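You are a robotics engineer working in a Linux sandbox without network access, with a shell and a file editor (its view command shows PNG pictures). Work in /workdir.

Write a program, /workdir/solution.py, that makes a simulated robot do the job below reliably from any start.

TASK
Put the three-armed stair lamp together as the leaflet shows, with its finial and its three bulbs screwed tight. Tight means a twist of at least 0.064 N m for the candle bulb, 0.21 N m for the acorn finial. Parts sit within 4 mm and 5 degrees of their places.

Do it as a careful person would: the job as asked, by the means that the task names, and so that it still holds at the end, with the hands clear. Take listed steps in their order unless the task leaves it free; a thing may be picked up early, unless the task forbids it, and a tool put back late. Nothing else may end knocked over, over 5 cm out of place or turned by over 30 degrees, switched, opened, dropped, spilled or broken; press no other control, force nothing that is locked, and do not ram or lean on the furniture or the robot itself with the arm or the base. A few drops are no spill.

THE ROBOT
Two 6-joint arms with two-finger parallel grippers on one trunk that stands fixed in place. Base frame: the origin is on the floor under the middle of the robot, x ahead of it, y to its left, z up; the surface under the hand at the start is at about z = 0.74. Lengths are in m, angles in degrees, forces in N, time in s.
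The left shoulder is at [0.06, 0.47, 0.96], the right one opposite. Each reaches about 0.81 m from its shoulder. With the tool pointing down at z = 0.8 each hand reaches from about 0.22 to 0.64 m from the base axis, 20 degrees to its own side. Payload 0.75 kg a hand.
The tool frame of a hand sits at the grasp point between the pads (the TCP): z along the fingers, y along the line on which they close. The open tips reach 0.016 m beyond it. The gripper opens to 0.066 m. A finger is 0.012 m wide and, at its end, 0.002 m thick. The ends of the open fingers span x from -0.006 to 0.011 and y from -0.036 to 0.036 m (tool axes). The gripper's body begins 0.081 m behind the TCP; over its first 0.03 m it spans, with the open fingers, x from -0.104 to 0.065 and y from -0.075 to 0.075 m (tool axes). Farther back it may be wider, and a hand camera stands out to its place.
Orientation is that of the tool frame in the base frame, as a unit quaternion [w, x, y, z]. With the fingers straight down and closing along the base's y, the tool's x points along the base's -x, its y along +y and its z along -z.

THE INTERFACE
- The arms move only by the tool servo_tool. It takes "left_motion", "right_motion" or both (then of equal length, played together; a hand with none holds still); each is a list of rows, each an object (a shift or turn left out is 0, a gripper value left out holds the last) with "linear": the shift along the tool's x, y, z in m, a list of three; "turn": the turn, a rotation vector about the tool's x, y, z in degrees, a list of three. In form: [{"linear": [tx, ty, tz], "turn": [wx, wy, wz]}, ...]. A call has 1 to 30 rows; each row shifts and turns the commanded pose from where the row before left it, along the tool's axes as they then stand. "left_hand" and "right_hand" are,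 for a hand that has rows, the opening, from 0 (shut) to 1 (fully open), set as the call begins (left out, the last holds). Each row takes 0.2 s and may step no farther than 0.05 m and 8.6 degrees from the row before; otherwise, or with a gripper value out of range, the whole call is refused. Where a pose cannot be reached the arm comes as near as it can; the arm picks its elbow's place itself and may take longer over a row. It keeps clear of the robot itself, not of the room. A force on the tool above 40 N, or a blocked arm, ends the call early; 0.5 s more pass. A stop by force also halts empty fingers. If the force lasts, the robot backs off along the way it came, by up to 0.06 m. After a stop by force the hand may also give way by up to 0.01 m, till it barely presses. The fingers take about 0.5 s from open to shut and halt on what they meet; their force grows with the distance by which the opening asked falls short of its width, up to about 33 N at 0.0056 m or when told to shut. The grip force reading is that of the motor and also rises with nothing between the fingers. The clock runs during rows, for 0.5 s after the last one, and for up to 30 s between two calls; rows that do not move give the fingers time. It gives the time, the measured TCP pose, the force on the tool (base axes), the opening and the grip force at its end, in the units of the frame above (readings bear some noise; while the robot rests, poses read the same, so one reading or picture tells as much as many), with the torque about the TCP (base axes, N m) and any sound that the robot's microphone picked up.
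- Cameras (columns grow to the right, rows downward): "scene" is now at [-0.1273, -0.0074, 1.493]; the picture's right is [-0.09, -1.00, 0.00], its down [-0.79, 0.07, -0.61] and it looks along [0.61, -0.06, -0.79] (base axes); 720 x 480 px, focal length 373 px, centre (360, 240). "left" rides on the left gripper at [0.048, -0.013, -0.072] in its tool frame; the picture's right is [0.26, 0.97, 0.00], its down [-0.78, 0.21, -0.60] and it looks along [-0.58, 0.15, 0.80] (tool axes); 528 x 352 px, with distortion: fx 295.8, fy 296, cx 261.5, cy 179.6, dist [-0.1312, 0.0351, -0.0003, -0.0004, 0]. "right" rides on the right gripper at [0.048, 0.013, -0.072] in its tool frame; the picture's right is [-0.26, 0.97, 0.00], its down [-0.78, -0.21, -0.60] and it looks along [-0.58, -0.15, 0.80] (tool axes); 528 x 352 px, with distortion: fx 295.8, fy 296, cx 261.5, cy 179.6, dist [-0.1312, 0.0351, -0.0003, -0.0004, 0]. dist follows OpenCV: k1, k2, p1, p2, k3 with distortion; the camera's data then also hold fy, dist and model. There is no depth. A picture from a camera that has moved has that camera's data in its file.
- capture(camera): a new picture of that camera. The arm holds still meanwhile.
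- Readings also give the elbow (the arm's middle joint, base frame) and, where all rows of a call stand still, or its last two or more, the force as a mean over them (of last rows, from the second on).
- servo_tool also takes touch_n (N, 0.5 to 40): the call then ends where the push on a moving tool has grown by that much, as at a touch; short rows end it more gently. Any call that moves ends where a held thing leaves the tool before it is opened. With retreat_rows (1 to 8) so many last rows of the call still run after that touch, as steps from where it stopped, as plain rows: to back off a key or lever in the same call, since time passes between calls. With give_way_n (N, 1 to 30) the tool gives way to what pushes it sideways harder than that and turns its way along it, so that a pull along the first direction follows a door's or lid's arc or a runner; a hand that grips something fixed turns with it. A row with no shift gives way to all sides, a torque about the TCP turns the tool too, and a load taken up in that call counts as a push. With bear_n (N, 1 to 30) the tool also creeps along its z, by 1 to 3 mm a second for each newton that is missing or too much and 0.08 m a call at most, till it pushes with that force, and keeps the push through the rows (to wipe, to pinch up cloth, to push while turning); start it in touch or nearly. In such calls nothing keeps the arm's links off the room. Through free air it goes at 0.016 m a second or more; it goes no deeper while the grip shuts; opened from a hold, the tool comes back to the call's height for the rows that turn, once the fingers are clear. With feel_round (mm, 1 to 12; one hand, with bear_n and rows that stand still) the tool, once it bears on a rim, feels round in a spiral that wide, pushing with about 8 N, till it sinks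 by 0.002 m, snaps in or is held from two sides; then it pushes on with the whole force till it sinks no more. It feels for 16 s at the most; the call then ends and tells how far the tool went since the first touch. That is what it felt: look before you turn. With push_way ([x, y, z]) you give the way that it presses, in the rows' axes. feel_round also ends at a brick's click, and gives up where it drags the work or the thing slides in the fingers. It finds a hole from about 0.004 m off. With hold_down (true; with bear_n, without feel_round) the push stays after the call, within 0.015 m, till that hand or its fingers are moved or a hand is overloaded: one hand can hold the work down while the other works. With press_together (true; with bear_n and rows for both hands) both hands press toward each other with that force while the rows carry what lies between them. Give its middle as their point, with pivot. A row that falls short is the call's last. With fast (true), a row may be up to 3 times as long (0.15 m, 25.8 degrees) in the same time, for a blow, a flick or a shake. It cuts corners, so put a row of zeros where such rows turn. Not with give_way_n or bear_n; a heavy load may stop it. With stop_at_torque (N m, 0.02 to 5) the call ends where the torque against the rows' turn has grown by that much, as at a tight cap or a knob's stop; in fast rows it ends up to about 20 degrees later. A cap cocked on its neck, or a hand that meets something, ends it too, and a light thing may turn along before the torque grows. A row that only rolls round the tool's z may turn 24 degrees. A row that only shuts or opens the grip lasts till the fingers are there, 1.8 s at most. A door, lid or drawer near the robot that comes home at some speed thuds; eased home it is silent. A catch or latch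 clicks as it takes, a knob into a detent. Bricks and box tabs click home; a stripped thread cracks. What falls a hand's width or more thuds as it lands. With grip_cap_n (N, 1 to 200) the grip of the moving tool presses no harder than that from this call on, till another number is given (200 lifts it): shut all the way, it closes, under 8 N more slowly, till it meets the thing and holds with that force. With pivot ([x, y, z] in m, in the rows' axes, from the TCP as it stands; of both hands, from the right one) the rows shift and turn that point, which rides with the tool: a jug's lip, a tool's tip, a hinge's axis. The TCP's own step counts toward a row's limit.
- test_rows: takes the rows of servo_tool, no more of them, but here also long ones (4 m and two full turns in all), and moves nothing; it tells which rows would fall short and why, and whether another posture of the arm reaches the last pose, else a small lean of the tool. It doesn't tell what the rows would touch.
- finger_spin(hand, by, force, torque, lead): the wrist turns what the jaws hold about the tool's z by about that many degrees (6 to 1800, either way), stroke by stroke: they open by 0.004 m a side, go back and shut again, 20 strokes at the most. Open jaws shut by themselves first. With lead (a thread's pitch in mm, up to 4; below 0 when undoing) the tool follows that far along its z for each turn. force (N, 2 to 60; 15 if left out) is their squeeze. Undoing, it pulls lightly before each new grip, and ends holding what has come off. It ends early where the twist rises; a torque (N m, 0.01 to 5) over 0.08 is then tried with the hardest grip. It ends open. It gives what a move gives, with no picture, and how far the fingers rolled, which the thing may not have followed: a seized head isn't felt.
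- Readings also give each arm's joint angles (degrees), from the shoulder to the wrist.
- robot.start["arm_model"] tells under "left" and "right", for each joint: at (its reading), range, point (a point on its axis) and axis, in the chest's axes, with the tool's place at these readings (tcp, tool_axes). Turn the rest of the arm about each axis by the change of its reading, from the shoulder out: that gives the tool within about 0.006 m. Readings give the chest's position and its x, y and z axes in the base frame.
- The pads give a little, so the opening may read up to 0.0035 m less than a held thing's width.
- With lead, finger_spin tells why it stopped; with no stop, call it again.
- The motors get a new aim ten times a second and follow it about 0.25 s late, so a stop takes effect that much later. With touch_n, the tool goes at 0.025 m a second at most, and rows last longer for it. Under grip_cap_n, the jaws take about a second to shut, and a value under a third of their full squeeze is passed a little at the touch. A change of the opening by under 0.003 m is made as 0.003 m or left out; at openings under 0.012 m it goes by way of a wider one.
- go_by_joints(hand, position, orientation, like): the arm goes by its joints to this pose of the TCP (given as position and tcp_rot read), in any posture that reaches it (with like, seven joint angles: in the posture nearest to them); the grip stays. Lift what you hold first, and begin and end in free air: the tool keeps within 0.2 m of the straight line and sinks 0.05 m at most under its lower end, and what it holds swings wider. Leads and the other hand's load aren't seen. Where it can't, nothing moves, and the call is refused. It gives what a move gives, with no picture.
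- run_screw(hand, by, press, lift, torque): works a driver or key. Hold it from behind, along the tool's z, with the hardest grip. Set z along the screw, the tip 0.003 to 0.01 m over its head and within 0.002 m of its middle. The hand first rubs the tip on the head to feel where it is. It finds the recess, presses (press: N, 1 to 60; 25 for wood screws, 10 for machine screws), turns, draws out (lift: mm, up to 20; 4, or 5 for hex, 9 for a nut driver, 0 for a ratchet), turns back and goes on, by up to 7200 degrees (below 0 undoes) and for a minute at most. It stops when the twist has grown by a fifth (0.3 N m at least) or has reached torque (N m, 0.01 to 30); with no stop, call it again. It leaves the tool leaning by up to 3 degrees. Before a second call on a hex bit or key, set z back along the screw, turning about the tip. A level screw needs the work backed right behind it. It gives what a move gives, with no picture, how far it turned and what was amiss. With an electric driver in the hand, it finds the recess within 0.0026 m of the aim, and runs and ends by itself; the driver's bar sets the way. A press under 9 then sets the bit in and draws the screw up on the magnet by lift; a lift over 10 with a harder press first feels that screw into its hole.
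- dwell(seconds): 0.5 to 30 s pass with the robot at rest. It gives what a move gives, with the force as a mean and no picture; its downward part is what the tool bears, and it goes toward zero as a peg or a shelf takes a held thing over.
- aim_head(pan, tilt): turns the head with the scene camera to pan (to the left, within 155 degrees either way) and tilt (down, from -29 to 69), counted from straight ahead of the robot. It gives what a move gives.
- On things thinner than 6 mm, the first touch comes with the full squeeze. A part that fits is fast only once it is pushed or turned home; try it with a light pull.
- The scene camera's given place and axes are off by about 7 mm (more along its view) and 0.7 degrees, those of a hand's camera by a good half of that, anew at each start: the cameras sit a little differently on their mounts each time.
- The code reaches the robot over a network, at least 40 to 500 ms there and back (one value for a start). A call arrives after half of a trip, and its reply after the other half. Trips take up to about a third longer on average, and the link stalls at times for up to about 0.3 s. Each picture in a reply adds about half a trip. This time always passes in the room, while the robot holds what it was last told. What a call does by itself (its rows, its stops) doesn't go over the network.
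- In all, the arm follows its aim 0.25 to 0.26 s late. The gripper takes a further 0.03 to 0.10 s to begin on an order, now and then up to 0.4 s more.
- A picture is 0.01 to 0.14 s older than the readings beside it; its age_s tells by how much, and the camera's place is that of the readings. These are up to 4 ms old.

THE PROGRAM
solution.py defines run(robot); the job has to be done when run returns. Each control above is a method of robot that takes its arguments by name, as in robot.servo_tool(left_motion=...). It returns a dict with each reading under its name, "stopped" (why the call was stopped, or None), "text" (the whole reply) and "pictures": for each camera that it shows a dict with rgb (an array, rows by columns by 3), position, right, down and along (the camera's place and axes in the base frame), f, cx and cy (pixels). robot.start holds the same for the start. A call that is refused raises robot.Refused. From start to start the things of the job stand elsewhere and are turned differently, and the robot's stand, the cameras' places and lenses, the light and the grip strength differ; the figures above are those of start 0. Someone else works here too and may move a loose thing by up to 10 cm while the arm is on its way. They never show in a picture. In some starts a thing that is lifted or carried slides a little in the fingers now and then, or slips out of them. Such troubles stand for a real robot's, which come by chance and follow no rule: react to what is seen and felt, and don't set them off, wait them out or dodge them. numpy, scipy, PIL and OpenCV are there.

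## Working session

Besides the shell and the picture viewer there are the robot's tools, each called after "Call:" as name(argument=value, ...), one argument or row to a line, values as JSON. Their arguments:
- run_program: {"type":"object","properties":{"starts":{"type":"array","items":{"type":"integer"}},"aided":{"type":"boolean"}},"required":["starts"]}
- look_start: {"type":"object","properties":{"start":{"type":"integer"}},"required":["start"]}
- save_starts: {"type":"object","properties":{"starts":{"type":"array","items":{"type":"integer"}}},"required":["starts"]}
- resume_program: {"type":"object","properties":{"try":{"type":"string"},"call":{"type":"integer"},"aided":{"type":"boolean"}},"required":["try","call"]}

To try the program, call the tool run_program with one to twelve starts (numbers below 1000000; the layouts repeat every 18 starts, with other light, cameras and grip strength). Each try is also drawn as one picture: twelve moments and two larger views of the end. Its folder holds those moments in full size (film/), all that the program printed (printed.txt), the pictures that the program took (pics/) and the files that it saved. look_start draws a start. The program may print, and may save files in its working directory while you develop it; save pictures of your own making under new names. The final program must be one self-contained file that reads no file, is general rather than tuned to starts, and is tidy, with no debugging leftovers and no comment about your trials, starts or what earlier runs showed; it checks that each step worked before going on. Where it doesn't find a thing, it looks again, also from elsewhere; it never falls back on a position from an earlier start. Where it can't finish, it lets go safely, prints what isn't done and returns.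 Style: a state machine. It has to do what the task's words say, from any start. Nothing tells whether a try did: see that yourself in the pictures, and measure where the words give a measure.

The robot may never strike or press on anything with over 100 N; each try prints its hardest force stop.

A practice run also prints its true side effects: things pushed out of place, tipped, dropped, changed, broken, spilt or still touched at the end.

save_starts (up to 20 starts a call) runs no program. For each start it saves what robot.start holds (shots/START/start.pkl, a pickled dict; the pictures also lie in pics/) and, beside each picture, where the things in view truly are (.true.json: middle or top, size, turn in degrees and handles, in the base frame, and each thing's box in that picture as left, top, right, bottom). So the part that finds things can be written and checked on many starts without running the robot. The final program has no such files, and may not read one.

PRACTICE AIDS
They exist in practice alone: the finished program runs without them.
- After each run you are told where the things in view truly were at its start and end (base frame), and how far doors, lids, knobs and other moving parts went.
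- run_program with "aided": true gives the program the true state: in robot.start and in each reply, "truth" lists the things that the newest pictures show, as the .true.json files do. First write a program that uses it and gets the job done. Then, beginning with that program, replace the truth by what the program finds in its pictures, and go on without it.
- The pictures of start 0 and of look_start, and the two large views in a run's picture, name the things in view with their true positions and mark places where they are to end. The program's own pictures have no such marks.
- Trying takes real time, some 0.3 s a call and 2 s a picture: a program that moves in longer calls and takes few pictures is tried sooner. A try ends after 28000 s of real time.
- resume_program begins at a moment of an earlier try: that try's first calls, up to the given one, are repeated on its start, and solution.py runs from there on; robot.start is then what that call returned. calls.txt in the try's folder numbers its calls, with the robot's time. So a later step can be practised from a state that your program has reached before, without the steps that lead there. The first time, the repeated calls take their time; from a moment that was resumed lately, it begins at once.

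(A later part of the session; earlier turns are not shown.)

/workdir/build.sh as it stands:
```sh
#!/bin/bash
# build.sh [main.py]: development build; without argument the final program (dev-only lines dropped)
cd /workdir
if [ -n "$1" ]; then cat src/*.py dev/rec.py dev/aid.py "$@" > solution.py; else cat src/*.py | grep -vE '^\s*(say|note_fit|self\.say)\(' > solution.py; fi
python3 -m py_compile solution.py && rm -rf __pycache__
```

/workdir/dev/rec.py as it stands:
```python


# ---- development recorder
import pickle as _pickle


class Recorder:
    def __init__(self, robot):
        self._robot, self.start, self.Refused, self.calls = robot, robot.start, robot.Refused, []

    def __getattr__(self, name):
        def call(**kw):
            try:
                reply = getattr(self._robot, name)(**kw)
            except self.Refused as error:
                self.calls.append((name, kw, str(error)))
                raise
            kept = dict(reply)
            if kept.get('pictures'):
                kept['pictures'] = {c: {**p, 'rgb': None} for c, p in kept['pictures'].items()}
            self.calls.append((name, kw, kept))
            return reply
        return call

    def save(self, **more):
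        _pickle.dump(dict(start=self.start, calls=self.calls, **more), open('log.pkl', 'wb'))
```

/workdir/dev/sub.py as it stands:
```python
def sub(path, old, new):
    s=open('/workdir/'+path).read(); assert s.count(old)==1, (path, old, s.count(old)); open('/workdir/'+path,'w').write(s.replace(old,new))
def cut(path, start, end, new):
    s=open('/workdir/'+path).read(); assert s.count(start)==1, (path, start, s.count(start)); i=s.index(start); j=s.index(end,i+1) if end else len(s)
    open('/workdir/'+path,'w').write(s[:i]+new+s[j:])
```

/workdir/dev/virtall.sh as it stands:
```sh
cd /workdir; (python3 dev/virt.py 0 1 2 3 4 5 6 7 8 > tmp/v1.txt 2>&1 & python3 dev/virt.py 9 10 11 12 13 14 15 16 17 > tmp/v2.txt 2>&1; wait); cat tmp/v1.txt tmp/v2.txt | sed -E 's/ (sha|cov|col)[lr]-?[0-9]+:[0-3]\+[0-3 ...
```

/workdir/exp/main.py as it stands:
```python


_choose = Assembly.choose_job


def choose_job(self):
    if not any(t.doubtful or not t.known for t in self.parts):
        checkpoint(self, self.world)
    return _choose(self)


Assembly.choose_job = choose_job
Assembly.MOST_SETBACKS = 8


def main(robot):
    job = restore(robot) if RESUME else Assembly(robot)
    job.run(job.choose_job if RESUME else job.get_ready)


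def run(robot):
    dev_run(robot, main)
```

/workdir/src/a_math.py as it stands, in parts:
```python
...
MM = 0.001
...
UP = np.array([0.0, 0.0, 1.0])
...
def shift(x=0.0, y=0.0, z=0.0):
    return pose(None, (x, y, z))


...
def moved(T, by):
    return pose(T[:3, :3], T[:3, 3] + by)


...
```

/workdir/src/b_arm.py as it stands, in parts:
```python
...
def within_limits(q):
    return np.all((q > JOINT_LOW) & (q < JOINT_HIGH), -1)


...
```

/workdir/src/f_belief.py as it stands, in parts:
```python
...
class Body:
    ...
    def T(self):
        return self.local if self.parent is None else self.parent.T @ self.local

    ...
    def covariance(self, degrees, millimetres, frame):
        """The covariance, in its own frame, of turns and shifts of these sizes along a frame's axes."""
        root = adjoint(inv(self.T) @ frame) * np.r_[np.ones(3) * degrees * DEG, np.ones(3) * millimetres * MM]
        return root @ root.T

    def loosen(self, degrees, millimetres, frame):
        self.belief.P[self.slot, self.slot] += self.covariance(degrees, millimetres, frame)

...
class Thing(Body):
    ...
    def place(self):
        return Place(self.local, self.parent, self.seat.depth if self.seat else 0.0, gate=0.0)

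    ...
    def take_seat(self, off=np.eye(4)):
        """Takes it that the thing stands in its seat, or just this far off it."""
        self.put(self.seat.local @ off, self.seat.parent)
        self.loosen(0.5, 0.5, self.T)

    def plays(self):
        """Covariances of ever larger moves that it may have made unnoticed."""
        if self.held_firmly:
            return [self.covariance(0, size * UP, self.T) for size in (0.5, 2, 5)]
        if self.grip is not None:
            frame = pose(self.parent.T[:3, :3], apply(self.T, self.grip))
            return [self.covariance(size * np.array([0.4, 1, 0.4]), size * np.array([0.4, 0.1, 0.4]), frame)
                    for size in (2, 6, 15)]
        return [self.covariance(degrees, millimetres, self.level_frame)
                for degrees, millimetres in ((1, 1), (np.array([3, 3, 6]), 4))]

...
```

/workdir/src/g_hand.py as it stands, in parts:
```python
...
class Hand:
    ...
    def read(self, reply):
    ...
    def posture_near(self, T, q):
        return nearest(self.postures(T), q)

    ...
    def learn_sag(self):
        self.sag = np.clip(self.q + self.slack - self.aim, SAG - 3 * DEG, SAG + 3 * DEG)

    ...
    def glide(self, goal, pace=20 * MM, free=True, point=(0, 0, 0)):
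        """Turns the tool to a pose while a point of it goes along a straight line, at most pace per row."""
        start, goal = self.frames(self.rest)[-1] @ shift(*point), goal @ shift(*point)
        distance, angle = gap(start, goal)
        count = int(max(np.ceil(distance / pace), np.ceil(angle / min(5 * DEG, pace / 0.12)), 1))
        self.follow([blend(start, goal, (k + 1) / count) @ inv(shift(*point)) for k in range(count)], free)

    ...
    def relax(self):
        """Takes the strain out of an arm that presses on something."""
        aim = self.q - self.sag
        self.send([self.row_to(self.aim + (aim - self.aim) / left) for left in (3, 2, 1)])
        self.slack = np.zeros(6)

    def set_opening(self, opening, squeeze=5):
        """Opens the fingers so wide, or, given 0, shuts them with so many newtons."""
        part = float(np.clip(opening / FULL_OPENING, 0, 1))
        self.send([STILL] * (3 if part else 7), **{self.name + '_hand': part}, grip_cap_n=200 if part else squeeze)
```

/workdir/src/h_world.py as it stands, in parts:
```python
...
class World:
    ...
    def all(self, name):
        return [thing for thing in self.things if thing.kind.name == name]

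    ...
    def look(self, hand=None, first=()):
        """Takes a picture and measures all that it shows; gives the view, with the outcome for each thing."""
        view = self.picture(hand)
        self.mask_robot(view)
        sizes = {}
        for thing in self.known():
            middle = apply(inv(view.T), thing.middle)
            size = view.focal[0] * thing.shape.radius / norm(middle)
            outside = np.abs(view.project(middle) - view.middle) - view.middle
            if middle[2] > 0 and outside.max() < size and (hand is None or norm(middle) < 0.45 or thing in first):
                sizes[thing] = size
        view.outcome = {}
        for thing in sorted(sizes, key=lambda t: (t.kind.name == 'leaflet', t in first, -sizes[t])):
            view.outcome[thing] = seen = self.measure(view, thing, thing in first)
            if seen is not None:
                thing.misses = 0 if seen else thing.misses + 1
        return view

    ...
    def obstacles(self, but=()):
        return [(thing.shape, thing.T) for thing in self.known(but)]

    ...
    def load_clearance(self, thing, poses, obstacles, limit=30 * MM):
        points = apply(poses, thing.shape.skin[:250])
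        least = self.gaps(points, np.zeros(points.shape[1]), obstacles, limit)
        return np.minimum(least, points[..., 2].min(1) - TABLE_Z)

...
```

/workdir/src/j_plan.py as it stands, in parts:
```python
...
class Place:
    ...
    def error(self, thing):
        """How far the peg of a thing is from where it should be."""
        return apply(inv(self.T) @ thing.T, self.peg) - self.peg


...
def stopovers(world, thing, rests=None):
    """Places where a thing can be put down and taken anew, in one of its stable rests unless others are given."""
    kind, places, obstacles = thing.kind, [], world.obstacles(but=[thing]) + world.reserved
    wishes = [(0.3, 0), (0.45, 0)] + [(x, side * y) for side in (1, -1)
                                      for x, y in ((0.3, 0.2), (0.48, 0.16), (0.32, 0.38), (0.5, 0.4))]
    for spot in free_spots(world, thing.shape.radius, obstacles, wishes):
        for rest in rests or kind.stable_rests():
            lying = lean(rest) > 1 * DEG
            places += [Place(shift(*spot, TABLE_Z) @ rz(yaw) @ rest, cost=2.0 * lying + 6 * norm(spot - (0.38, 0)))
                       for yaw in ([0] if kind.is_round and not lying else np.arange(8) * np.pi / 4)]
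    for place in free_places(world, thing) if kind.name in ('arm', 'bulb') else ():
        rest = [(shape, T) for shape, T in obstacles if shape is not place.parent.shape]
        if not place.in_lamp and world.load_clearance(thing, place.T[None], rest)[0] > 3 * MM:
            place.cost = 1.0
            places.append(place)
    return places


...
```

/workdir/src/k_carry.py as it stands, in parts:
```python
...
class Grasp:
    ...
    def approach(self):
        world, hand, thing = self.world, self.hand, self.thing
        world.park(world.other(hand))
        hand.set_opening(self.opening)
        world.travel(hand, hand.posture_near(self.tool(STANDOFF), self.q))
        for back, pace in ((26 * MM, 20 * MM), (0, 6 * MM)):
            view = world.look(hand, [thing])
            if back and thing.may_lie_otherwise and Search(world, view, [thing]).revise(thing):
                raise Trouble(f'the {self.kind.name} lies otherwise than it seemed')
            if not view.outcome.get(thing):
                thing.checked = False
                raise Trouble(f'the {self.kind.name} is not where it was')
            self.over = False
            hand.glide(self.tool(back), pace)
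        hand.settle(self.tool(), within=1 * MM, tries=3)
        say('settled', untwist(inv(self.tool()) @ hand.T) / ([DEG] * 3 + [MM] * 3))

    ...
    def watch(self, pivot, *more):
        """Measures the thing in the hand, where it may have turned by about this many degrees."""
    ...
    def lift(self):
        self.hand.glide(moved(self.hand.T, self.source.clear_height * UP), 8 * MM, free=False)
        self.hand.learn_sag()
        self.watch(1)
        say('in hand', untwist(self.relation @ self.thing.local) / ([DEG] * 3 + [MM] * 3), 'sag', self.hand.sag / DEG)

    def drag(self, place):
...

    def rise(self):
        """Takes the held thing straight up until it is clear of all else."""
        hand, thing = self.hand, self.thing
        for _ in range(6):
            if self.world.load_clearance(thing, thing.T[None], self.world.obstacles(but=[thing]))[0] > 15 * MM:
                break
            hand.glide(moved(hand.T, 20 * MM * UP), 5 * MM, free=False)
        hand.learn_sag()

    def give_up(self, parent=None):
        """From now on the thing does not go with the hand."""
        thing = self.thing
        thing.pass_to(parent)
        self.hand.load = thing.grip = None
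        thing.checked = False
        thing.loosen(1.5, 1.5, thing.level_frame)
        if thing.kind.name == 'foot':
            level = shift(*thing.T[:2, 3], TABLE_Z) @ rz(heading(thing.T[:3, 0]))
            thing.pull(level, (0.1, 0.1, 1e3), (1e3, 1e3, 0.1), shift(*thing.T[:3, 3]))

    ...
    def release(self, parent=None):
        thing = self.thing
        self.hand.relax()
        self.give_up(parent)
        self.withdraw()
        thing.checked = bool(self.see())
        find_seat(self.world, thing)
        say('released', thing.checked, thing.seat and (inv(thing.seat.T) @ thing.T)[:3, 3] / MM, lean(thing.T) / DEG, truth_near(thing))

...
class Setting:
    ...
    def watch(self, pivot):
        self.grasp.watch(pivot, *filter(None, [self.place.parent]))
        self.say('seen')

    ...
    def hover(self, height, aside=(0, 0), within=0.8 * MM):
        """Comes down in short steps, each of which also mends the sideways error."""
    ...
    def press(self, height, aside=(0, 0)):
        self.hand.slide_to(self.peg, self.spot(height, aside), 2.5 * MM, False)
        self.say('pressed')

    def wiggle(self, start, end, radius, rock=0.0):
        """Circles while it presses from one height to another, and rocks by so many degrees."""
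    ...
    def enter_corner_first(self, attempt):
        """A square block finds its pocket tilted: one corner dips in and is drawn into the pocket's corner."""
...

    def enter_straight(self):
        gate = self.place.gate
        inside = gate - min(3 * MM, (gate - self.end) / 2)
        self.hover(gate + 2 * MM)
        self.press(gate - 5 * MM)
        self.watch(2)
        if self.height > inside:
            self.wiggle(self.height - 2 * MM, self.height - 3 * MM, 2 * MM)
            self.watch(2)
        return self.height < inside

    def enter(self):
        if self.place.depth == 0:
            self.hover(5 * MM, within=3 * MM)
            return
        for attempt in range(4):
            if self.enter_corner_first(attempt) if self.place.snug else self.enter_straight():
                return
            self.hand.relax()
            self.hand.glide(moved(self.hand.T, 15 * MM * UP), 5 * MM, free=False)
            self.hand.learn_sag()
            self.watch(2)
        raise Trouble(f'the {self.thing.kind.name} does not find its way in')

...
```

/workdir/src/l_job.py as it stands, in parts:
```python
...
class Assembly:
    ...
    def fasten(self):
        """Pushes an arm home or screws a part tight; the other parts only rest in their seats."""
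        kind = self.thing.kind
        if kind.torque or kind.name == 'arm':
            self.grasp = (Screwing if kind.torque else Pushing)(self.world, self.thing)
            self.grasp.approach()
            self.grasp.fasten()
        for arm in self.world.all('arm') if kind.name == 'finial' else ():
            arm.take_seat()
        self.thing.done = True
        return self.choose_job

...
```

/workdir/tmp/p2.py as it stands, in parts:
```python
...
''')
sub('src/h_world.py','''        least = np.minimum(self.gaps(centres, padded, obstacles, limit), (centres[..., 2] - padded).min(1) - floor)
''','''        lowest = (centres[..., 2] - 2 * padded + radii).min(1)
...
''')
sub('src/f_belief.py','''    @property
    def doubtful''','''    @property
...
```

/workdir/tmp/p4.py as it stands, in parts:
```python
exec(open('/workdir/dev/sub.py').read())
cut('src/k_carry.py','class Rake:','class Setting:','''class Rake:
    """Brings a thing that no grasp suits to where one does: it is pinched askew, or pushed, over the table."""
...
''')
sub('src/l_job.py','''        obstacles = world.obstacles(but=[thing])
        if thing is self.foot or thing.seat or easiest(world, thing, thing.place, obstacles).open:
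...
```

View /workdir/tmp/a.png

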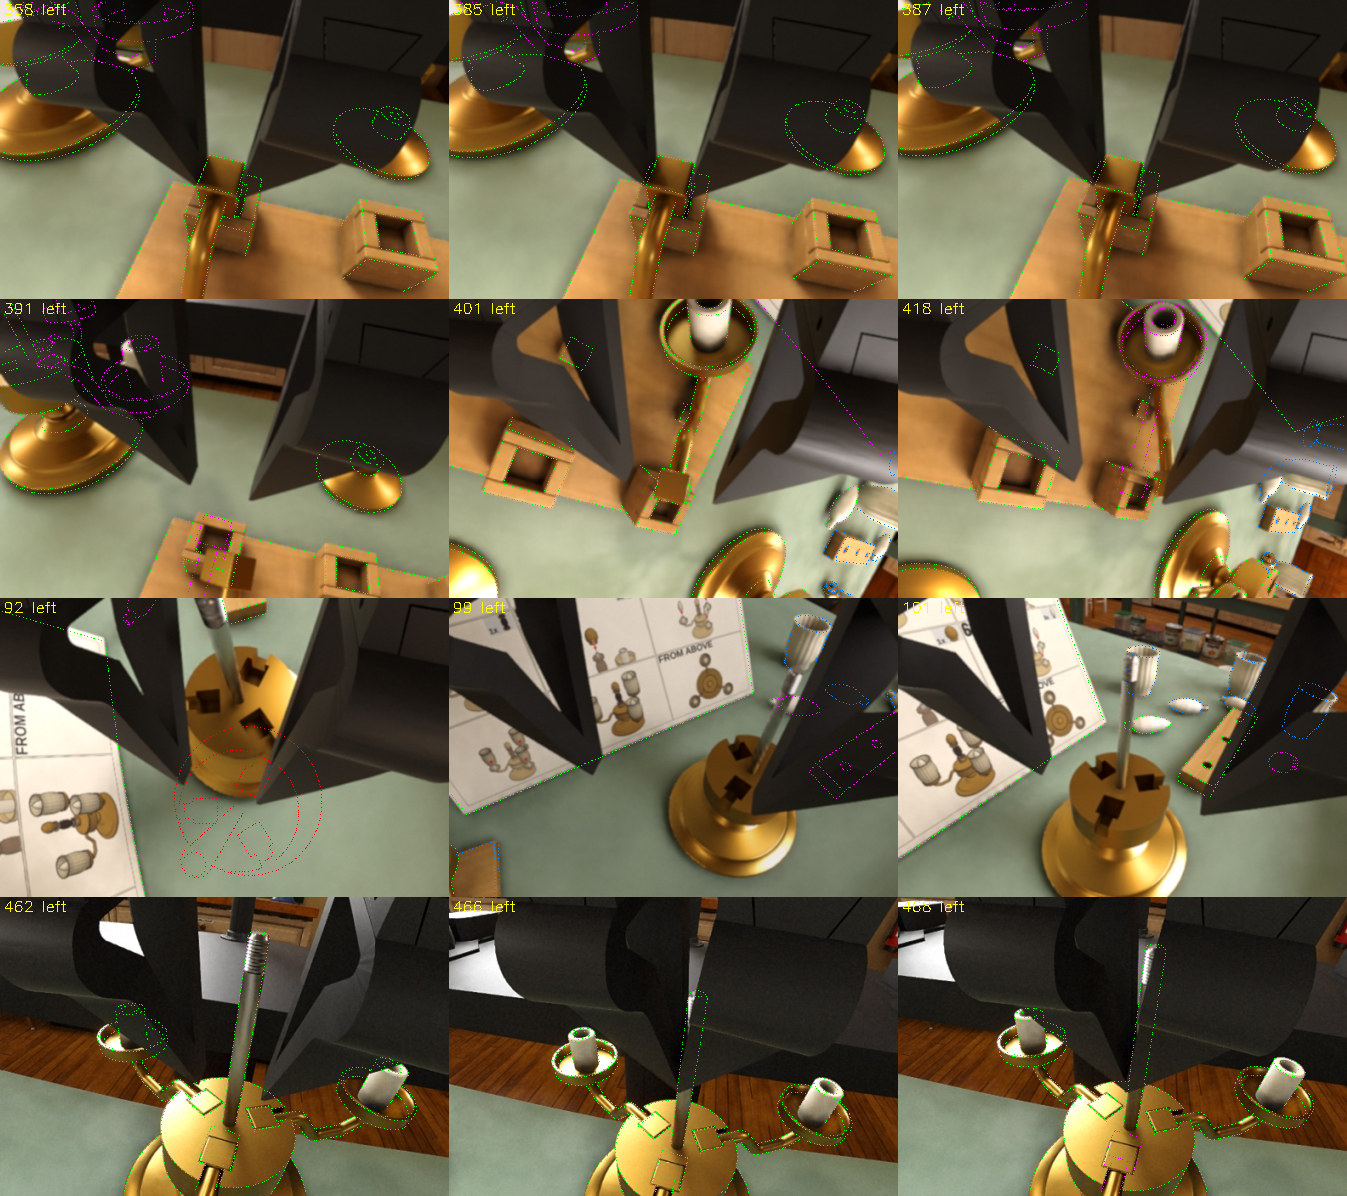

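```bash
cd /workdir && cat > tmp/p5.py <<'E'
exec(open('/workdir/dev/sub.py').read())
sub('src/f_belief.py','''        return [self.covariance(degrees, millimetres, self.level_frame)
''','''        if self.kind.name in ('foot', 'arm holder', 'bulb holder'):
            return [self.covariance(1.5 * size * UP, size * (1 - UP), self.level_frame) for size in (1, 4)]
        if self.done:
            return [self.covariance(0.5, 0.5, self.level_frame)]
        return [self.covariance(degrees, millimetres, self.level_frame)
''')
sub('src/h_world.py',"key=lambda t: (t.kind.name == 'leaflet', t in first, -sizes[t])","key=lambda t: (t.kind.name == 'leaflet', t.parent is not None, t in first, -sizes[t])")
sub('src/l_job.py','''        for arm in self.world.all('arm') if kind.name == 'finial' else ():
            arm.take_seat()
''','''        if kind.name in ('cover', 'column'):
            self.thing.take_seat(shift(z=self.thing.seat.error(self.thing)[2]))
        if kind.name == 'finial':
            for thing in self.parts:
                if thing.kind.name in ('arm', 'cover', 'column'):
                    thing.take_seat()
''')
cut('src/k_carry.py','    def enter_straight','    def enter(self)','''    def enter_straight(self, attempt):
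        """A round part is pressed on where it seems to belong, later a little beside that, and circled till it sinks."""
        gate = self.place.gate
        inside = gate - min(3 * MM, (gate - self.end) / 2)
        aside = self.world.rng.normal(0, min(attempt, 2) * 0.5 * MM, 2)
        self.hover(gate + 2 * MM, aside)
        self.press(gate - 4 * MM, aside)
        self.watch(2)
        if self.height > inside:
            self.wiggle(self.height - 2 * MM, self.height - 3 * MM, (2.5 + 0.5 * attempt) * MM)
            self.watch(2)
        return self.height < inside

''')
sub('src/k_carry.py','''            if self.enter_corner_first(attempt) if self.place.snug else self.enter_straight():
''','''            if (self.enter_corner_first if self.place.snug else self.enter_straight)(attempt):
''')
sub('src/k_carry.py','''            self.hand.learn_sag()
            self.watch(2)
        raise Trouble''','''            self.hand.learn_sag()
            self.place.parent.loosen(0.5 * UP, 1 - UP, self.place.parent.level_frame)
            self.watch(2)
        raise Trouble''')
sub('src/k_carry.py','''            if not view.outcome.get(thing):
''','''            seen = view.outcome.get(thing)
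            if seen is False or (seen is None and back and not view.outcome.get(thing.parent)):
''')
sub('src/j_plan.py',"place.cost = 1.0","place.cost = 8.0 if kind.name == 'arm' else 1.0")
cut('src/k_carry.py','    def rise(self):','    def give_up','''    def rise(self):
        """Takes the held thing straight up until it is clear of all else, as far as the arm can."""
        hand, thing, room = self.hand, self.thing, -1
        for _ in range(6):
            before, room = room, self.world.load_clearance(thing, thing.T[None], self.world.obstacles(but=[thing]))[0]
            higher = moved(hand.T, 20 * MM * UP)
            if room > 15 * MM or 4 * MM < room < before + 2 * MM or not within_limits(hand.posture_near(higher, hand.q)):
                break
            hand.glide(higher, 5 * MM, free=False)
        hand.learn_sag()

''')
E
python3 tmp/p5.py; ./build.sh exp/main.py; time bash dev/virtall.sh
```

```text
0 covl0>(36,32) bulr82>(50,-13) fool30>(33,7) . . . . . . bulr-98>(29,-17) . 17s
1 covl0>(62,48) foor30>(33,6) . . . . . bulr-90>(39,-4) . bulr-90>(39,-4) . 19s
2 bulr-90>(40,-31) bulr-98>(52,-36) arml5>H fool30>(34,9) . . arml-25n:4+6 finr90>(35,-20) . . bulr-75:1+4 . shar30>(50,3) 23s
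3 covr30>(54,-20) foor30>(35,9) . . . . . bulr-112>(50,-6) . bulr90>(57,-18) . shal45:2+6 16s
4 coll22>(30,-11) bulr-52>H fool30>(37,12) . . . . . . . shar22>(32,-14) 12s
5 covr30>(52,-8) arml5>H fool30>(34,14) . . . . . . bulr-98>(34,-14) . shar22>(50,-1) 17s
6 covl0>(32,50) finr68>(29,-12) arml5>H foor30>(34,13) . . arml-52>(48,11) arml25n:5+4 . . bulr-75:4+3 bulr-90>(36,-10) . 33s
7 covl30>(68,20) arml-25>H fool-30>(39,21) . . . finr52>(34,12) . . . . 11s
8 bulr-90>(51,-14) fool-30>(33,11) . . arml-60>(49,22) arml20n:4+3 . . bulr68:1+10 ROOM shar22>(68,-30) bulr112>(31,-15) . shar22>(30,-11) 17s
9 covr0>(52,-23) fool30>(34,10) . . . . . . . shar-52:1+4 8s
10 covl30>(36,-14) finl-90>(36,38) fool30>(38,15) . . . finl-60:6+2 . . bulr-90>(39,-9) . shar7>(38,-8) shar-52:2+4 14s
11 colr22>(58,-9) covl22>(60,12) arml-38>(63,25) ROOM RAKE bulb [ 735. -260.  754.] right 0.066 fool-30>(33,19) . arml-35n:5+3 arml-38>(34,47) arml25n:4+4 colr45:1+5 . . . bulr-90>(35,1) . 29s
12 ROOM shar0>(44,-42) bulr-112>(48,-16) foor30>(32,8) . . arml15n:2+4 . . . bulr82>(28,-13) . shar0>(29,-9) 13s
13 shar7>(56,-22) covr30>(68,-28) arml5>H fool30>(35,11) . . . . . . . shar-52:1+5 18s
14 bull-90>(41,36) foor30>(33,6) . . arml-60>(48,52) arml25n:4+5 . . . bull-52:5+1 20s
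15 covl-7>(28,37) arml-68:4+1>(60,48) foor30>(32,11) . . arml25n:6+3 finr98>(28,-20) . . bulr60:1+7 bulr-98>(43,-5) bull68:3+8 30s
16 colr15>(36,-22) covl30>(63,12) finr82>(42,-12) foor30>(34,12) . . . . . . bulr-90>(35,-2) . 17s
17 covr15>(52,-23) coll0>(33,32) arml-22>(39,47) foor30>(34,5) . . arml15n:4+4 . . . bulr75:1+9 19s
real	2m51.903s
user	5m29.506s
sys	0m8.252s
```

```bash
cd /workdir && cat > tmp/p6.py <<'E'
exec(open('/workdir/dev/sub.py').read())
sub('src/k_carry.py','''        self.hand.relax()
        self.give_up(parent)
''','''        self.hand.relax()
        self.hand.set_opening(self.width + 3 * MM)
        self.give_up(parent)
''')
E
python3 tmp/p6.py; ./build.sh exp/main.py; free -m | head -2
```

```text
               total        used        free      shared  buff/cache   available
Mem:            3984         374        3464          13         379        3610
```

Call:
run_program(
  starts=[72,73,74,75,76,77,78,79,80],
  aided=true,
)

```text
start 72: the program ran to its end; ended at 1591 s after 983 calls; force stops 0; side effects: none; picture: runs/024_start72/film.png
truly, at the start (base frame, m): lamp foot middle [0.487, 0.046, 0.834], turned 165.0 degrees; lamp arm middle [0.449, 0.46, 0.771], turned -177.0 degrees; fluted shade middle [0.613, -0.27, 0.78], turned 29.0 degrees; lamp arm middle [0.494, 0.286, 0.785], turned 1.0 degrees; fluted shade middle [0.708, -0.379, 0.78], turned -138.0 degrees; lamp arm middle [0.606, 0.316, 0.771], turned 85.0 degrees; fluted shade middle [0.451, -0.441, 0.78], turned 42.0 degrees; hub cover middle [0.334, 0.236, 0.754], turned -26.0 degrees; turned column middle [0.288, 0.383, 0.77], turned -8.0 degrees; candle bulb middle [0.349, 0.032, 0.753], turned -142.0 degrees; candle bulb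 middle [0.326, -0.117, 0.753], turned -102.0 degrees; candle bulb middle [0.331, -0.273, 0.753], turned -106.0 degrees; acorn finial middle [0.316, -0.209, 0.754], turned -31.0 degrees; bulb holder middle [0.44, -0.25, 0.75], turned -90.0 degrees; arm holder middle [0.489, 0.286, 0.757], turned -89.0 degrees; leaflet middle [0.704, 0.03, 0.873], turned -90.0 degrees
truly, at the end (base frame, m): lamp foot middle [0.325, 0.079, 0.834], turned 155.0 degrees; lamp arm middle [0.292, 0.012, 0.824], turned -116.0 degrees; fluted shade middle [0.277, -0.019, 0.865], turned 139.0 degrees; lamp arm middle [0.283, 0.14, 0.824], turned 124.0 degrees; fluted shade middle [0.433, 0.089, 0.865], turned -30.0 degrees; lamp arm middle [0.398, 0.085, 0.824], turned 5.0 degrees; fluted shade middle [0.264, 0.169, 0.865], turned -75.0 degrees; hub cover middle [0.324, 0.079, 0.842], turned 9.0 degrees; turned column middle [0.324, 0.079, 0.886], turned -34.0 degrees; candle bulb middle [0.277, -0.019, 0.879], turned -1.0 degrees; candle bulb middle [0.433, 0.089, 0.879], turned -47.0 degrees; candle bulb middle [0.264, 0.169, 0.879], turned -153.0 degrees; acorn finial middle [0.325, 0.079, 0.935], turned 124.0 degrees; arm holder middle [0.489, 0.286, 0.757], turned -89.0 degrees; bulb holder middle [0.44, -0.25, 0.75], turned -90.0 degrees
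Setback: the arm does not go home in its pocket.
Setback: the arm is not where it was.
The lamp is together.

start 73: the program ran to its end; ended at 1636 s after 918 calls; force stops 0; side effects: none; picture: runs/024_start73/film.png
truly, at the start (base frame, m): lamp foot middle [0.422, 0.01, 0.834], turned -83.0 degrees; lamp arm middle [0.49, 0.486, 0.771], turned -86.0 degrees; fluted shade middle [0.323, -0.254, 0.78], turned 109.0 degrees; lamp arm middle [0.608, 0.325, 0.771], turned -104.0 degrees; fluted shade middle [0.424, -0.478, 0.78], turned -167.0 degrees; lamp arm middle [0.342, 0.342, 0.771], turned -9.0 degrees; fluted shade middle [0.646, -0.287, 0.78], turned 163.0 degrees; hub cover middle [0.331, 0.211, 0.754], turned 173.0 degrees; turned column middle [0.385, 0.465, 0.77], turned 95.0 degrees; candle bulb middle [0.341, -0.346, 0.753], turned -113.0 degrees; candle bulb middle [0.506, -0.178, 0.753], turned -121.0 degrees; candle bulb middle [0.324, -0.134, 0.753], turned -10.0 degrees; acorn finial middle [0.544, 0.053, 0.754], turned 158.0 degrees; bulb holder middle [0.44, -0.25, 0.75], turned -90.0 degrees; arm holder middle [0.462, 0.297, 0.757], turned -89.0 degrees; leaflet middle [0.704, 0.03, 0.873], turned -90.0 degrees
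truly, at the end (base frame, m): lamp foot middle [0.341, 0.062, 0.834], turned -88.0 degrees; lamp arm middle [0.415, 0.065, 0.824], turned 2.0 degrees; fluted shade middle [0.452, 0.066, 0.865], turned -38.0 degrees; lamp arm middle [0.307, -0.004, 0.824], turned -118.0 degrees; fluted shade middle [0.286, 0.157, 0.865], turned 61.0 degrees; lamp arm middle [0.303, 0.125, 0.824], turned 121.0 degrees; fluted shade middle [0.292, -0.035, 0.865], turned 74.0 degrees; hub cover middle [0.342, 0.061, 0.842], turned 133.0 degrees; turned column middle [0.341, 0.062, 0.886], turned 58.0 degrees; candle bulb middle [0.285, 0.155, 0.879], turned -116.0 degrees; candle bulb middle [0.291, -0.035, 0.879], turned -25.0 degrees; candle bulb middle [0.45, 0.066, 0.879], turned -79.0 degrees; acorn finial middle [0.341, 0.062, 0.935], turned 120.0 degrees; arm holder middle [0.462, 0.297, 0.757], turned -89.0 degrees; bulb holder middle [0.44, -0.25, 0.75], turned -90.0 degrees
Setback: the left hand has run into something.
The lamp is together.

start 74: the program ran to its end; ended at 830 s after 533 calls; force stops 0; side effects: none; picture: runs/024_start74/film.png
truly, at the start (base frame, m): lamp foot middle [0.5, 0.068, 0.834], turned -180.0 degrees; lamp arm middle [0.497, 0.438, 0.771], turned -147.0 degrees; fluted shade middle [0.324, -0.114, 0.78], turned -110.0 degrees; lamp arm middle [0.506, 0.298, 0.779], turned -13.0 degrees; fluted shade middle [0.515, -0.206, 0.78], turned -102.0 degrees; lamp arm middle [0.321, 0.212, 0.771], turned -109.0 degrees; fluted shade middle [0.582, -0.114, 0.78], turned 35.0 degrees; hub cover middle [0.335, 0.408, 0.754], turned -26.0 degrees; turned column middle [0.356, 0.512, 0.77], turned 24.0 degrees; candle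 bulb middle [0.365, -0.026, 0.753], turned -73.0 degrees; candle bulb middle [0.303, -0.237, 0.753], turned -59.0 degrees; candle bulb middle [0.305, 0.078, 0.753], turned 163.0 degrees; acorn finial middle [0.577, -0.307, 0.754], turned 26.0 degrees; bulb holder middle [0.44, -0.15, 0.75], turned -90.0 degrees; arm holder middle [0.486, 0.285, 0.757], turned -84.0 degrees
truly, at the end (base frame, m): lamp foot middle [0.342, 0.084, 0.834], turned -176.0 degrees; lamp arm middle [0.275, 0.116, 0.823], turned 154.0 degrees; fluted shade middle [0.324, -0.114, 0.78], turned -110.0 degrees; lamp arm middle [0.347, 0.01, 0.823], turned -86.0 degrees; fluted shade middle [0.515, -0.206, 0.78], turned -102.0 degrees; lamp arm middle [0.403, 0.125, 0.823], turned 34.0 degrees; fluted shade middle [0.582, -0.114, 0.78], turned 35.0 degrees; hub cover middle [0.342, 0.084, 0.842], turned -36.0 degrees; turned column middle [0.356, 0.512, 0.77], turned 24.0 degrees; candle bulb middle [0.36, -0.203, 0.753], turned -24.0 degrees; candle bulb middle [0.303, -0.237, 0.753], turned -59.0 degrees; candle bulb middle [0.376, -0.333, 0.753], turned -12.0 degrees; acorn finial middle [0.577, -0.307, 0.754], turned 26.0 degrees; arm holder middle [0.486, 0.285, 0.757], turned -84.0 degrees
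Setback: the cover does not sit in its place.
Setback: the cover is not where it was.
Setback: the cover is nowhere to be seen.
Not done: shade, shade, shade, cover, bulb, bulb, bulb, column, finial.

start 75: the program ran to its end; ended at 2101 s after 1104 calls; force stops 0; side effects: none; picture: runs/024_start75/film.png
truly, at the start (base frame, m): lamp foot middle [0.478, -0.056, 0.834], turned -175.0 degrees; lamp arm middle [0.534, 0.471, 0.771], turned 132.0 degrees; fluted shade middle [0.587, -0.435, 0.78], turned -66.0 degrees; lamp arm middle [0.5, 0.308, 0.785], turned -3.0 degrees; fluted shade middle [0.323, -0.21, 0.78], turned -28.0 degrees; lamp arm middle [0.495, 0.228, 0.785], turned -3.0 degrees; fluted shade middle [0.474, -0.44, 0.78], turned -93.0 degrees; hub cover middle [0.388, 0.108, 0.754], turned 29.0 degrees; turned column middle [0.355, 0.347, 0.77], turned -175.0 degrees; candle bulb middle [0.33, -0.085, 0.753], turned 153.0 degrees; candle bulb middle [0.61, -0.324, 0.753], turned -8.0 degrees; candle bulb middle [0.327, -0.362, 0.753], turned 149.0 degrees; acorn finial middle [0.618, -0.235, 0.754], turned -15.0 degrees; bulb holder middle [0.44, -0.25, 0.75], turned -90.0 degrees; leaflet middle [0.686, 0.054, 0.873], turned -91.0 degrees; arm holder middle [0.494, 0.308, 0.757], turned -93.0 degrees
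truly, at the end (base frame, m): lamp foot middle [0.334, 0.092, 0.834], turned -178.0 degrees; lamp arm middle [0.268, 0.125, 0.824], turned 153.0 degrees; fluted shade middle [0.342, -0.017, 0.865], turned 146.0 degrees; lamp arm middle [0.338, 0.018, 0.824], turned -87.0 degrees; fluted shade middle [0.425, 0.15, 0.865], turned -101.0 degrees; lamp arm middle [0.397, 0.131, 0.824], turned 32.0 degrees; fluted shade middle [0.238, 0.142, 0.865], turned 174.0 degrees; hub cover middle [0.334, 0.092, 0.842], turned 40.0 degrees; turned column middle [0.334, 0.092, 0.886], turned 142.0 degrees; candle bulb middle [0.341, -0.017, 0.879], turned -17.0 degrees; candle bulb middle [0.237, 0.141, 0.879], turned -168.0 degrees; candle bulb middle [0.426, 0.15, 0.879], turned -97.0 degrees; acorn finial middle [0.334, 0.092, 0.935], turned -14.0 degrees; arm holder middle [0.493, 0.308, 0.757], turned -94.0 degrees; bulb holder middle [0.44, -0.25, 0.75], turned -90.0 degrees
Setback: the arm does not find its way in.
The lamp is together.

start 76: the program ran to its end; ended at 1961 s after 1162 calls; force stops 0; side effects: none; picture: runs/024_start76/film.png
truly, at the start (base frame, m): lamp foot middle [0.502, 0.116, 0.834], turned -96.0 degrees; lamp arm middle [0.532, 0.587, 0.771], turned -83.0 degrees; fluted shade middle [0.532, -0.027, 0.78], turned 49.0 degrees; lamp arm middle [0.523, 0.428, 0.779], turned -98.0 degrees; fluted shade middle [0.329, -0.226, 0.78], turned -43.0 degrees; lamp arm middle [0.39, 0.543, 0.771], turned 48.0 degrees; fluted shade middle [0.604, -0.134, 0.78], turned 178.0 degrees; hub cover middle [0.327, 0.306, 0.754], turned -3.0 degrees; turned column middle [0.43, 0.259, 0.77], turned -61.0 degrees; candle bulb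 middle [0.369, -0.011, 0.753], turned -69.0 degrees; candle bulb middle [0.361, -0.097, 0.753], turned -87.0 degrees; candle bulb middle [0.456, -0.317, 0.753], turned 140.0 degrees; acorn finial middle [0.531, -0.173, 0.754], turned 4.0 degrees; bulb holder middle [0.44, -0.15, 0.75], turned -90.0 degrees; arm holder middle [0.47, 0.416, 0.757], turned -94.0 degrees; leaflet middle [0.704, 0.13, 0.873], turned -90.0 degrees
truly, at the end (base frame, m): lamp foot middle [0.373, 0.118, 0.834], turned -95.0 degrees; lamp arm middle [0.342, 0.186, 0.824], turned 114.0 degrees; fluted shade middle [0.312, 0.028, 0.865], turned 165.0 degrees; lamp arm middle [0.331, 0.058, 0.824], turned -124.0 degrees; fluted shade middle [0.482, 0.109, 0.865], turned 132.0 degrees; lamp arm middle [0.446, 0.112, 0.824], turned -5.0 degrees; fluted shade middle [0.328, 0.218, 0.865], turned -95.0 degrees; hub cover middle [0.373, 0.119, 0.842], turned -9.0 degrees; turned column middle [0.373, 0.118, 0.886], turned -72.0 degrees; candle bulb middle [0.311, 0.028, 0.879], turned -82.0 degrees; candle bulb middle [0.328, 0.218, 0.879], turned 33.0 degrees; candle bulb middle [0.481, 0.109, 0.879], turned -86.0 degrees; acorn finial middle [0.373, 0.118, 0.935], turned 113.0 degrees; arm holder middle [0.47, 0.416, 0.757], turned -94.0 degrees; bulb holder middle [0.439, -0.151, 0.75], turned -90.0 degrees
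Setback: the left hand was stopped: stopped in row 5 (left hand): the held thing left the tool; the commanded pose is now the measured one.
Setback: the right arm cannot follow that path.
Setback: the right arm is at the end of its reach.
Setback: the shade cannot be set down as it is held.
The lamp is together.

start 77: the program ran to its end; ended at 2116 s after 1309 calls; force stops 0; side effects: none; picture: runs/024_start77/film.png
truly, at the start (base frame, m): lamp foot middle [0.506, 0.113, 0.834], turned 178.0 degrees; lamp arm middle [0.343, 0.5, 0.771], turned -71.0 degrees; fluted shade middle [0.553, -0.227, 0.78], turned 77.0 degrees; lamp arm middle [0.493, 0.5, 0.771], turned 180.0 degrees; fluted shade middle [0.335, -0.338, 0.78], turned -90.0 degrees; lamp arm middle [0.359, 0.277, 0.771], turned 90.0 degrees; fluted shade middle [0.665, -0.246, 0.78], turned -138.0 degrees; hub cover middle [0.321, 0.147, 0.754], turned 170.0 degrees; turned column middle [0.389, 0.369, 0.77], turned 85.0 degrees; candle bulb middle [0.348, -0.245, 0.753], turned 157.0 degrees; candle bulb middle [0.409, -0.022, 0.753], turned 159.0 degrees; candle bulb middle [0.554, -0.358, 0.753], turned 33.0 degrees; acorn finial middle [0.318, -0.099, 0.754], turned 56.0 degrees; bulb holder middle [0.44, -0.2, 0.75], turned -90.0 degrees; arm holder middle [0.489, 0.35, 0.757], turned -90.0 degrees; leaflet middle [0.701, 0.109, 0.873], turned -90.0 degrees
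truly, at the end (base frame, m): lamp foot middle [0.4, 0.136, 0.834], turned -177.0 degrees; lamp arm middle [0.335, 0.171, 0.824], turned 152.0 degrees; fluted shade middle [0.303, 0.186, 0.865], turned -161.0 degrees; lamp arm middle [0.406, 0.063, 0.824], turned -85.0 degrees; fluted shade middle [0.492, 0.198, 0.865], turned -99.0 degrees; lamp arm middle [0.462, 0.178, 0.824], turned 35.0 degrees; fluted shade middle [0.409, 0.027, 0.865], turned -116.0 degrees; hub cover middle [0.401, 0.137, 0.842], turned 161.0 degrees; turned column middle [0.401, 0.136, 0.886], turned 76.0 degrees; candle bulb middle [0.491, 0.198, 0.879], turned 58.0 degrees; candle bulb middle [0.409, 0.028, 0.879], turned 43.0 degrees; candle bulb middle [0.304, 0.187, 0.879], turned -85.0 degrees; acorn finial middle [0.4, 0.136, 0.935], turned 166.0 degrees; arm holder middle [0.488, 0.35, 0.757], turned -90.0 degrees; bulb holder middle [0.44, -0.2, 0.75], turned -90.0 degrees
Setback: the left hand was stopped: stopped in row 9 (left hand): the held thing left the tool; the commanded pose is now the measured one.
Setback: the arm cannot be set down as it is held.
Setback: the arm cannot be set down as it is held.
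Setback: the arm does not find its way in.
Setback: the arm does not find its way in.
Setback: the arm does not find its way in.
The lamp is together.

start 78: the program ran to its end; ended at 2449 s after 1245 calls; force stops 0; side effects: none; picture: runs/024_start78/film.png
truly, at the start (base frame, m): lamp foot middle [0.492, -0.005, 0.834], turned -99.0 degrees; lamp arm middle [0.416, 0.457, 0.759], turned -101.0 degrees; fluted shade middle [0.58, -0.196, 0.78], turned 145.0 degrees; lamp arm middle [0.585, 0.418, 0.771], turned 168.0 degrees; fluted shade middle [0.339, -0.21, 0.78], turned -61.0 degrees; lamp arm middle [0.514, 0.215, 0.785], turned 2.0 degrees; fluted shade middle [0.478, -0.452, 0.78], turned -169.0 degrees; hub cover middle [0.365, 0.249, 0.754], turned -149.0 degrees; turned column middle [0.307, 0.388, 0.77], turned 160.0 degrees; candle bulb middle [0.323, -0.365, 0.753], turned 103.0 degrees; candle bulb middle [0.534, -0.321, 0.753], turned -10.0 degrees; candle bulb middle [0.334, -0.037, 0.753], turned -89.0 degrees; acorn finial middle [0.331, 0.1, 0.754], turned 144.0 degrees; bulb holder middle [0.44, -0.25, 0.75], turned -90.0 degrees; arm holder middle [0.506, 0.295, 0.757], turned -88.0 degrees; leaflet middle [0.693, 0.131, 0.873], turned -89.0 degrees
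truly, at the end (base frame, m): lamp foot middle [0.328, 0.104, 0.834], turned -103.0 degrees; lamp arm middle [0.4, 0.088, 0.824], turned -13.0 degrees; fluted shade middle [0.297, 0.208, 0.865], turned -81.0 degrees; lamp arm middle [0.306, 0.175, 0.824], turned 106.0 degrees; fluted shade middle [0.254, 0.024, 0.865], turned -2.0 degrees; lamp arm middle [0.278, 0.05, 0.824], turned -132.0 degrees; fluted shade middle [0.435, 0.08, 0.865], turned -139.0 degrees; hub cover middle [0.328, 0.104, 0.842], turned -170.0 degrees; turned column middle [0.328, 0.104, 0.886], turned 99.0 degrees; candle bulb middle [0.434, 0.08, 0.879], turned -125.0 degrees; candle bulb middle [0.254, 0.023, 0.879], turned -26.0 degrees; candle bulb middle [0.296, 0.209, 0.879], turned -46.0 degrees; acorn finial middle [0.328, 0.104, 0.935], turned 91.0 degrees; bulb holder middle [0.44, -0.25, 0.75], turned -90.0 degrees; arm holder middle [0.506, 0.295, 0.757], turned -89.0 degrees
Setback: the arm is not where it was.
Setback: the arm is not where it was.
Setback: the shade does not find its way in.
Setback: no free way for the right hand.
Setback: no free way for the right hand.
Setback: the shade does not find its way in.
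The lamp is together.

start 79: the program ran to its end; ended at 802 s after 416 calls; force stops 0; side effects: none; picture: runs/024_start79/film.png
truly, at the start (base frame, m): lamp foot middle [0.515, 0.154, 0.834], turned -9.0 degrees; lamp arm middle [0.63, 0.538, 0.771], turned -162.0 degrees; fluted shade middle [0.572, -0.051, 0.78], turned -132.0 degrees; lamp arm middle [0.412, 0.298, 0.771], turned 23.0 degrees; fluted shade middle [0.556, -0.307, 0.78], turned -179.0 degrees; lamp arm middle [0.473, 0.57, 0.771], turned -31.0 degrees; fluted shade middle [0.404, -0.154, 0.78], turned 168.0 degrees; hub cover middle [0.377, 0.146, 0.754], turned 89.0 degrees; turned column middle [0.401, 0.421, 0.77], turned -34.0 degrees; candle bulb middle [0.412, -0.071, 0.753], turned -103.0 degrees; candle bulb middle [0.433, 0.015, 0.753], turned -66.0 degrees; candle bulb middle [0.356, 0.025, 0.753], turned 70.0 degrees; acorn finial middle [0.494, 0.02, 0.754], turned -180.0 degrees; arm holder middle [0.538, 0.396, 0.757], turned -91.0 degrees; bulb holder middle [0.49, -0.15, 0.75], turned -90.0 degrees; leaflet middle [0.737, 0.207, 0.873], turned -87.0 degrees
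truly, at the end (base frame, m): lamp foot middle [0.378, 0.212, 0.834], turned -13.0 degrees; lamp arm middle [0.395, 0.284, 0.823], turned 77.0 degrees; fluted shade middle [0.572, -0.051, 0.78], turned -132.0 degrees; lamp arm middle [0.432, 0.161, 0.823], turned -43.0 degrees; fluted shade middle [0.556, -0.307, 0.78], turned -179.0 degrees; lamp arm middle [0.308, 0.19, 0.824], turned -163.0 degrees; fluted shade middle [0.404, -0.154, 0.78], turned 168.0 degrees; hub cover middle [0.365, -0.28, 0.754], turned -140.0 degrees; turned column middle [0.401, 0.421, 0.77], turned -34.0 degrees; candle bulb middle [0.412, -0.071, 0.753], turned -103.0 degrees; candle bulb middle [0.433, 0.015, 0.753], turned -66.0 degrees; candle bulb middle [0.356, 0.025, 0.753], turned 70.0 degrees; acorn finial middle [0.494, 0.02, 0.754], turned -180.0 degrees; arm holder middle [0.539, 0.397, 0.757], turned -91.0 degrees
Setback: the arm does not go home in its pocket.
Setback: the arm does not go home in its pocket.
Setback: the arm does not go home in its pocket.
Setback: the arm does not go home in its pocket.
Setback: the arm does not go home in its pocket.
Setback: the arm does not go home in its pocket.
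Setback: the arm does not go home in its pocket.
Setback: the arm does not go home in its pocket.
Not done: shade, shade, shade, arm, cover, bulb, bulb, bulb, column, finial.

start 80: the program ran to its end; ended at 2022 s after 1138 calls; force stops 0; side effects: none; picture: runs/024_start80/film.png
truly, at the start (base frame, m): lamp foot middle [0.435, 0.135, 0.834], turned 19.0 degrees; lamp arm middle [0.537, 0.522, 0.763], turned -33.0 degrees; fluted shade middle [0.301, -0.3, 0.78], turned 53.0 degrees; lamp arm middle [0.457, 0.431, 0.785], turned -6.0 degrees; fluted shade middle [0.43, -0.363, 0.78], turned -46.0 degrees; lamp arm middle [0.449, 0.352, 0.785], turned -6.0 degrees; fluted shade middle [0.585, -0.209, 0.78], turned -167.0 degrees; hub cover middle [0.286, 0.31, 0.754], turned -52.0 degrees; turned column middle [0.306, 0.501, 0.77], turned 174.0 degrees; candle bulb middle [0.478, -0.206, 0.753], turned 137.0 degrees; candle bulb middle [0.411, -0.28, 0.753], turned -77.0 degrees; candle bulb middle [0.27, 0.052, 0.753], turned 135.0 degrees; acorn finial middle [0.308, -0.166, 0.754], turned 39.0 degrees; bulb holder middle [0.39, -0.15, 0.75], turned -90.0 degrees; leaflet middle [0.654, 0.13, 0.873], turned -90.0 degrees; arm holder middle [0.451, 0.432, 0.757], turned -96.0 degrees
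truly, at the end (base frame, m): lamp foot middle [0.327, 0.113, 0.834], turned 14.0 degrees; lamp arm middle [0.311, 0.186, 0.824], turned 102.0 degrees; fluted shade middle [0.432, 0.083, 0.865], turned -98.0 degrees; lamp arm middle [0.274, 0.062, 0.824], turned -135.0 degrees; fluted shade middle [0.304, 0.22, 0.865], turned -122.0 degrees; lamp arm middle [0.398, 0.092, 0.824], turned -17.0 degrees; fluted shade middle [0.25, 0.037, 0.865], turned 130.0 degrees; hub cover middle [0.328, 0.114, 0.842], turned -144.0 degrees; turned column middle [0.328, 0.113, 0.886], turned 110.0 degrees; candle bulb middle [0.304, 0.22, 0.879], turned -162.0 degrees; candle bulb middle [0.432, 0.082, 0.879], turned 50.0 degrees; candle bulb middle [0.249, 0.037, 0.879], turned -122.0 degrees; acorn finial middle [0.327, 0.113, 0.935], turned 147.0 degrees; arm holder middle [0.451, 0.432, 0.757], turned -96.0 degrees; bulb holder middle [0.39, -0.15, 0.75], turned -90.0 degrees
Setback: the left hand has run into something.
Setback: the shade does not find its way in.
The lamp is together.
```

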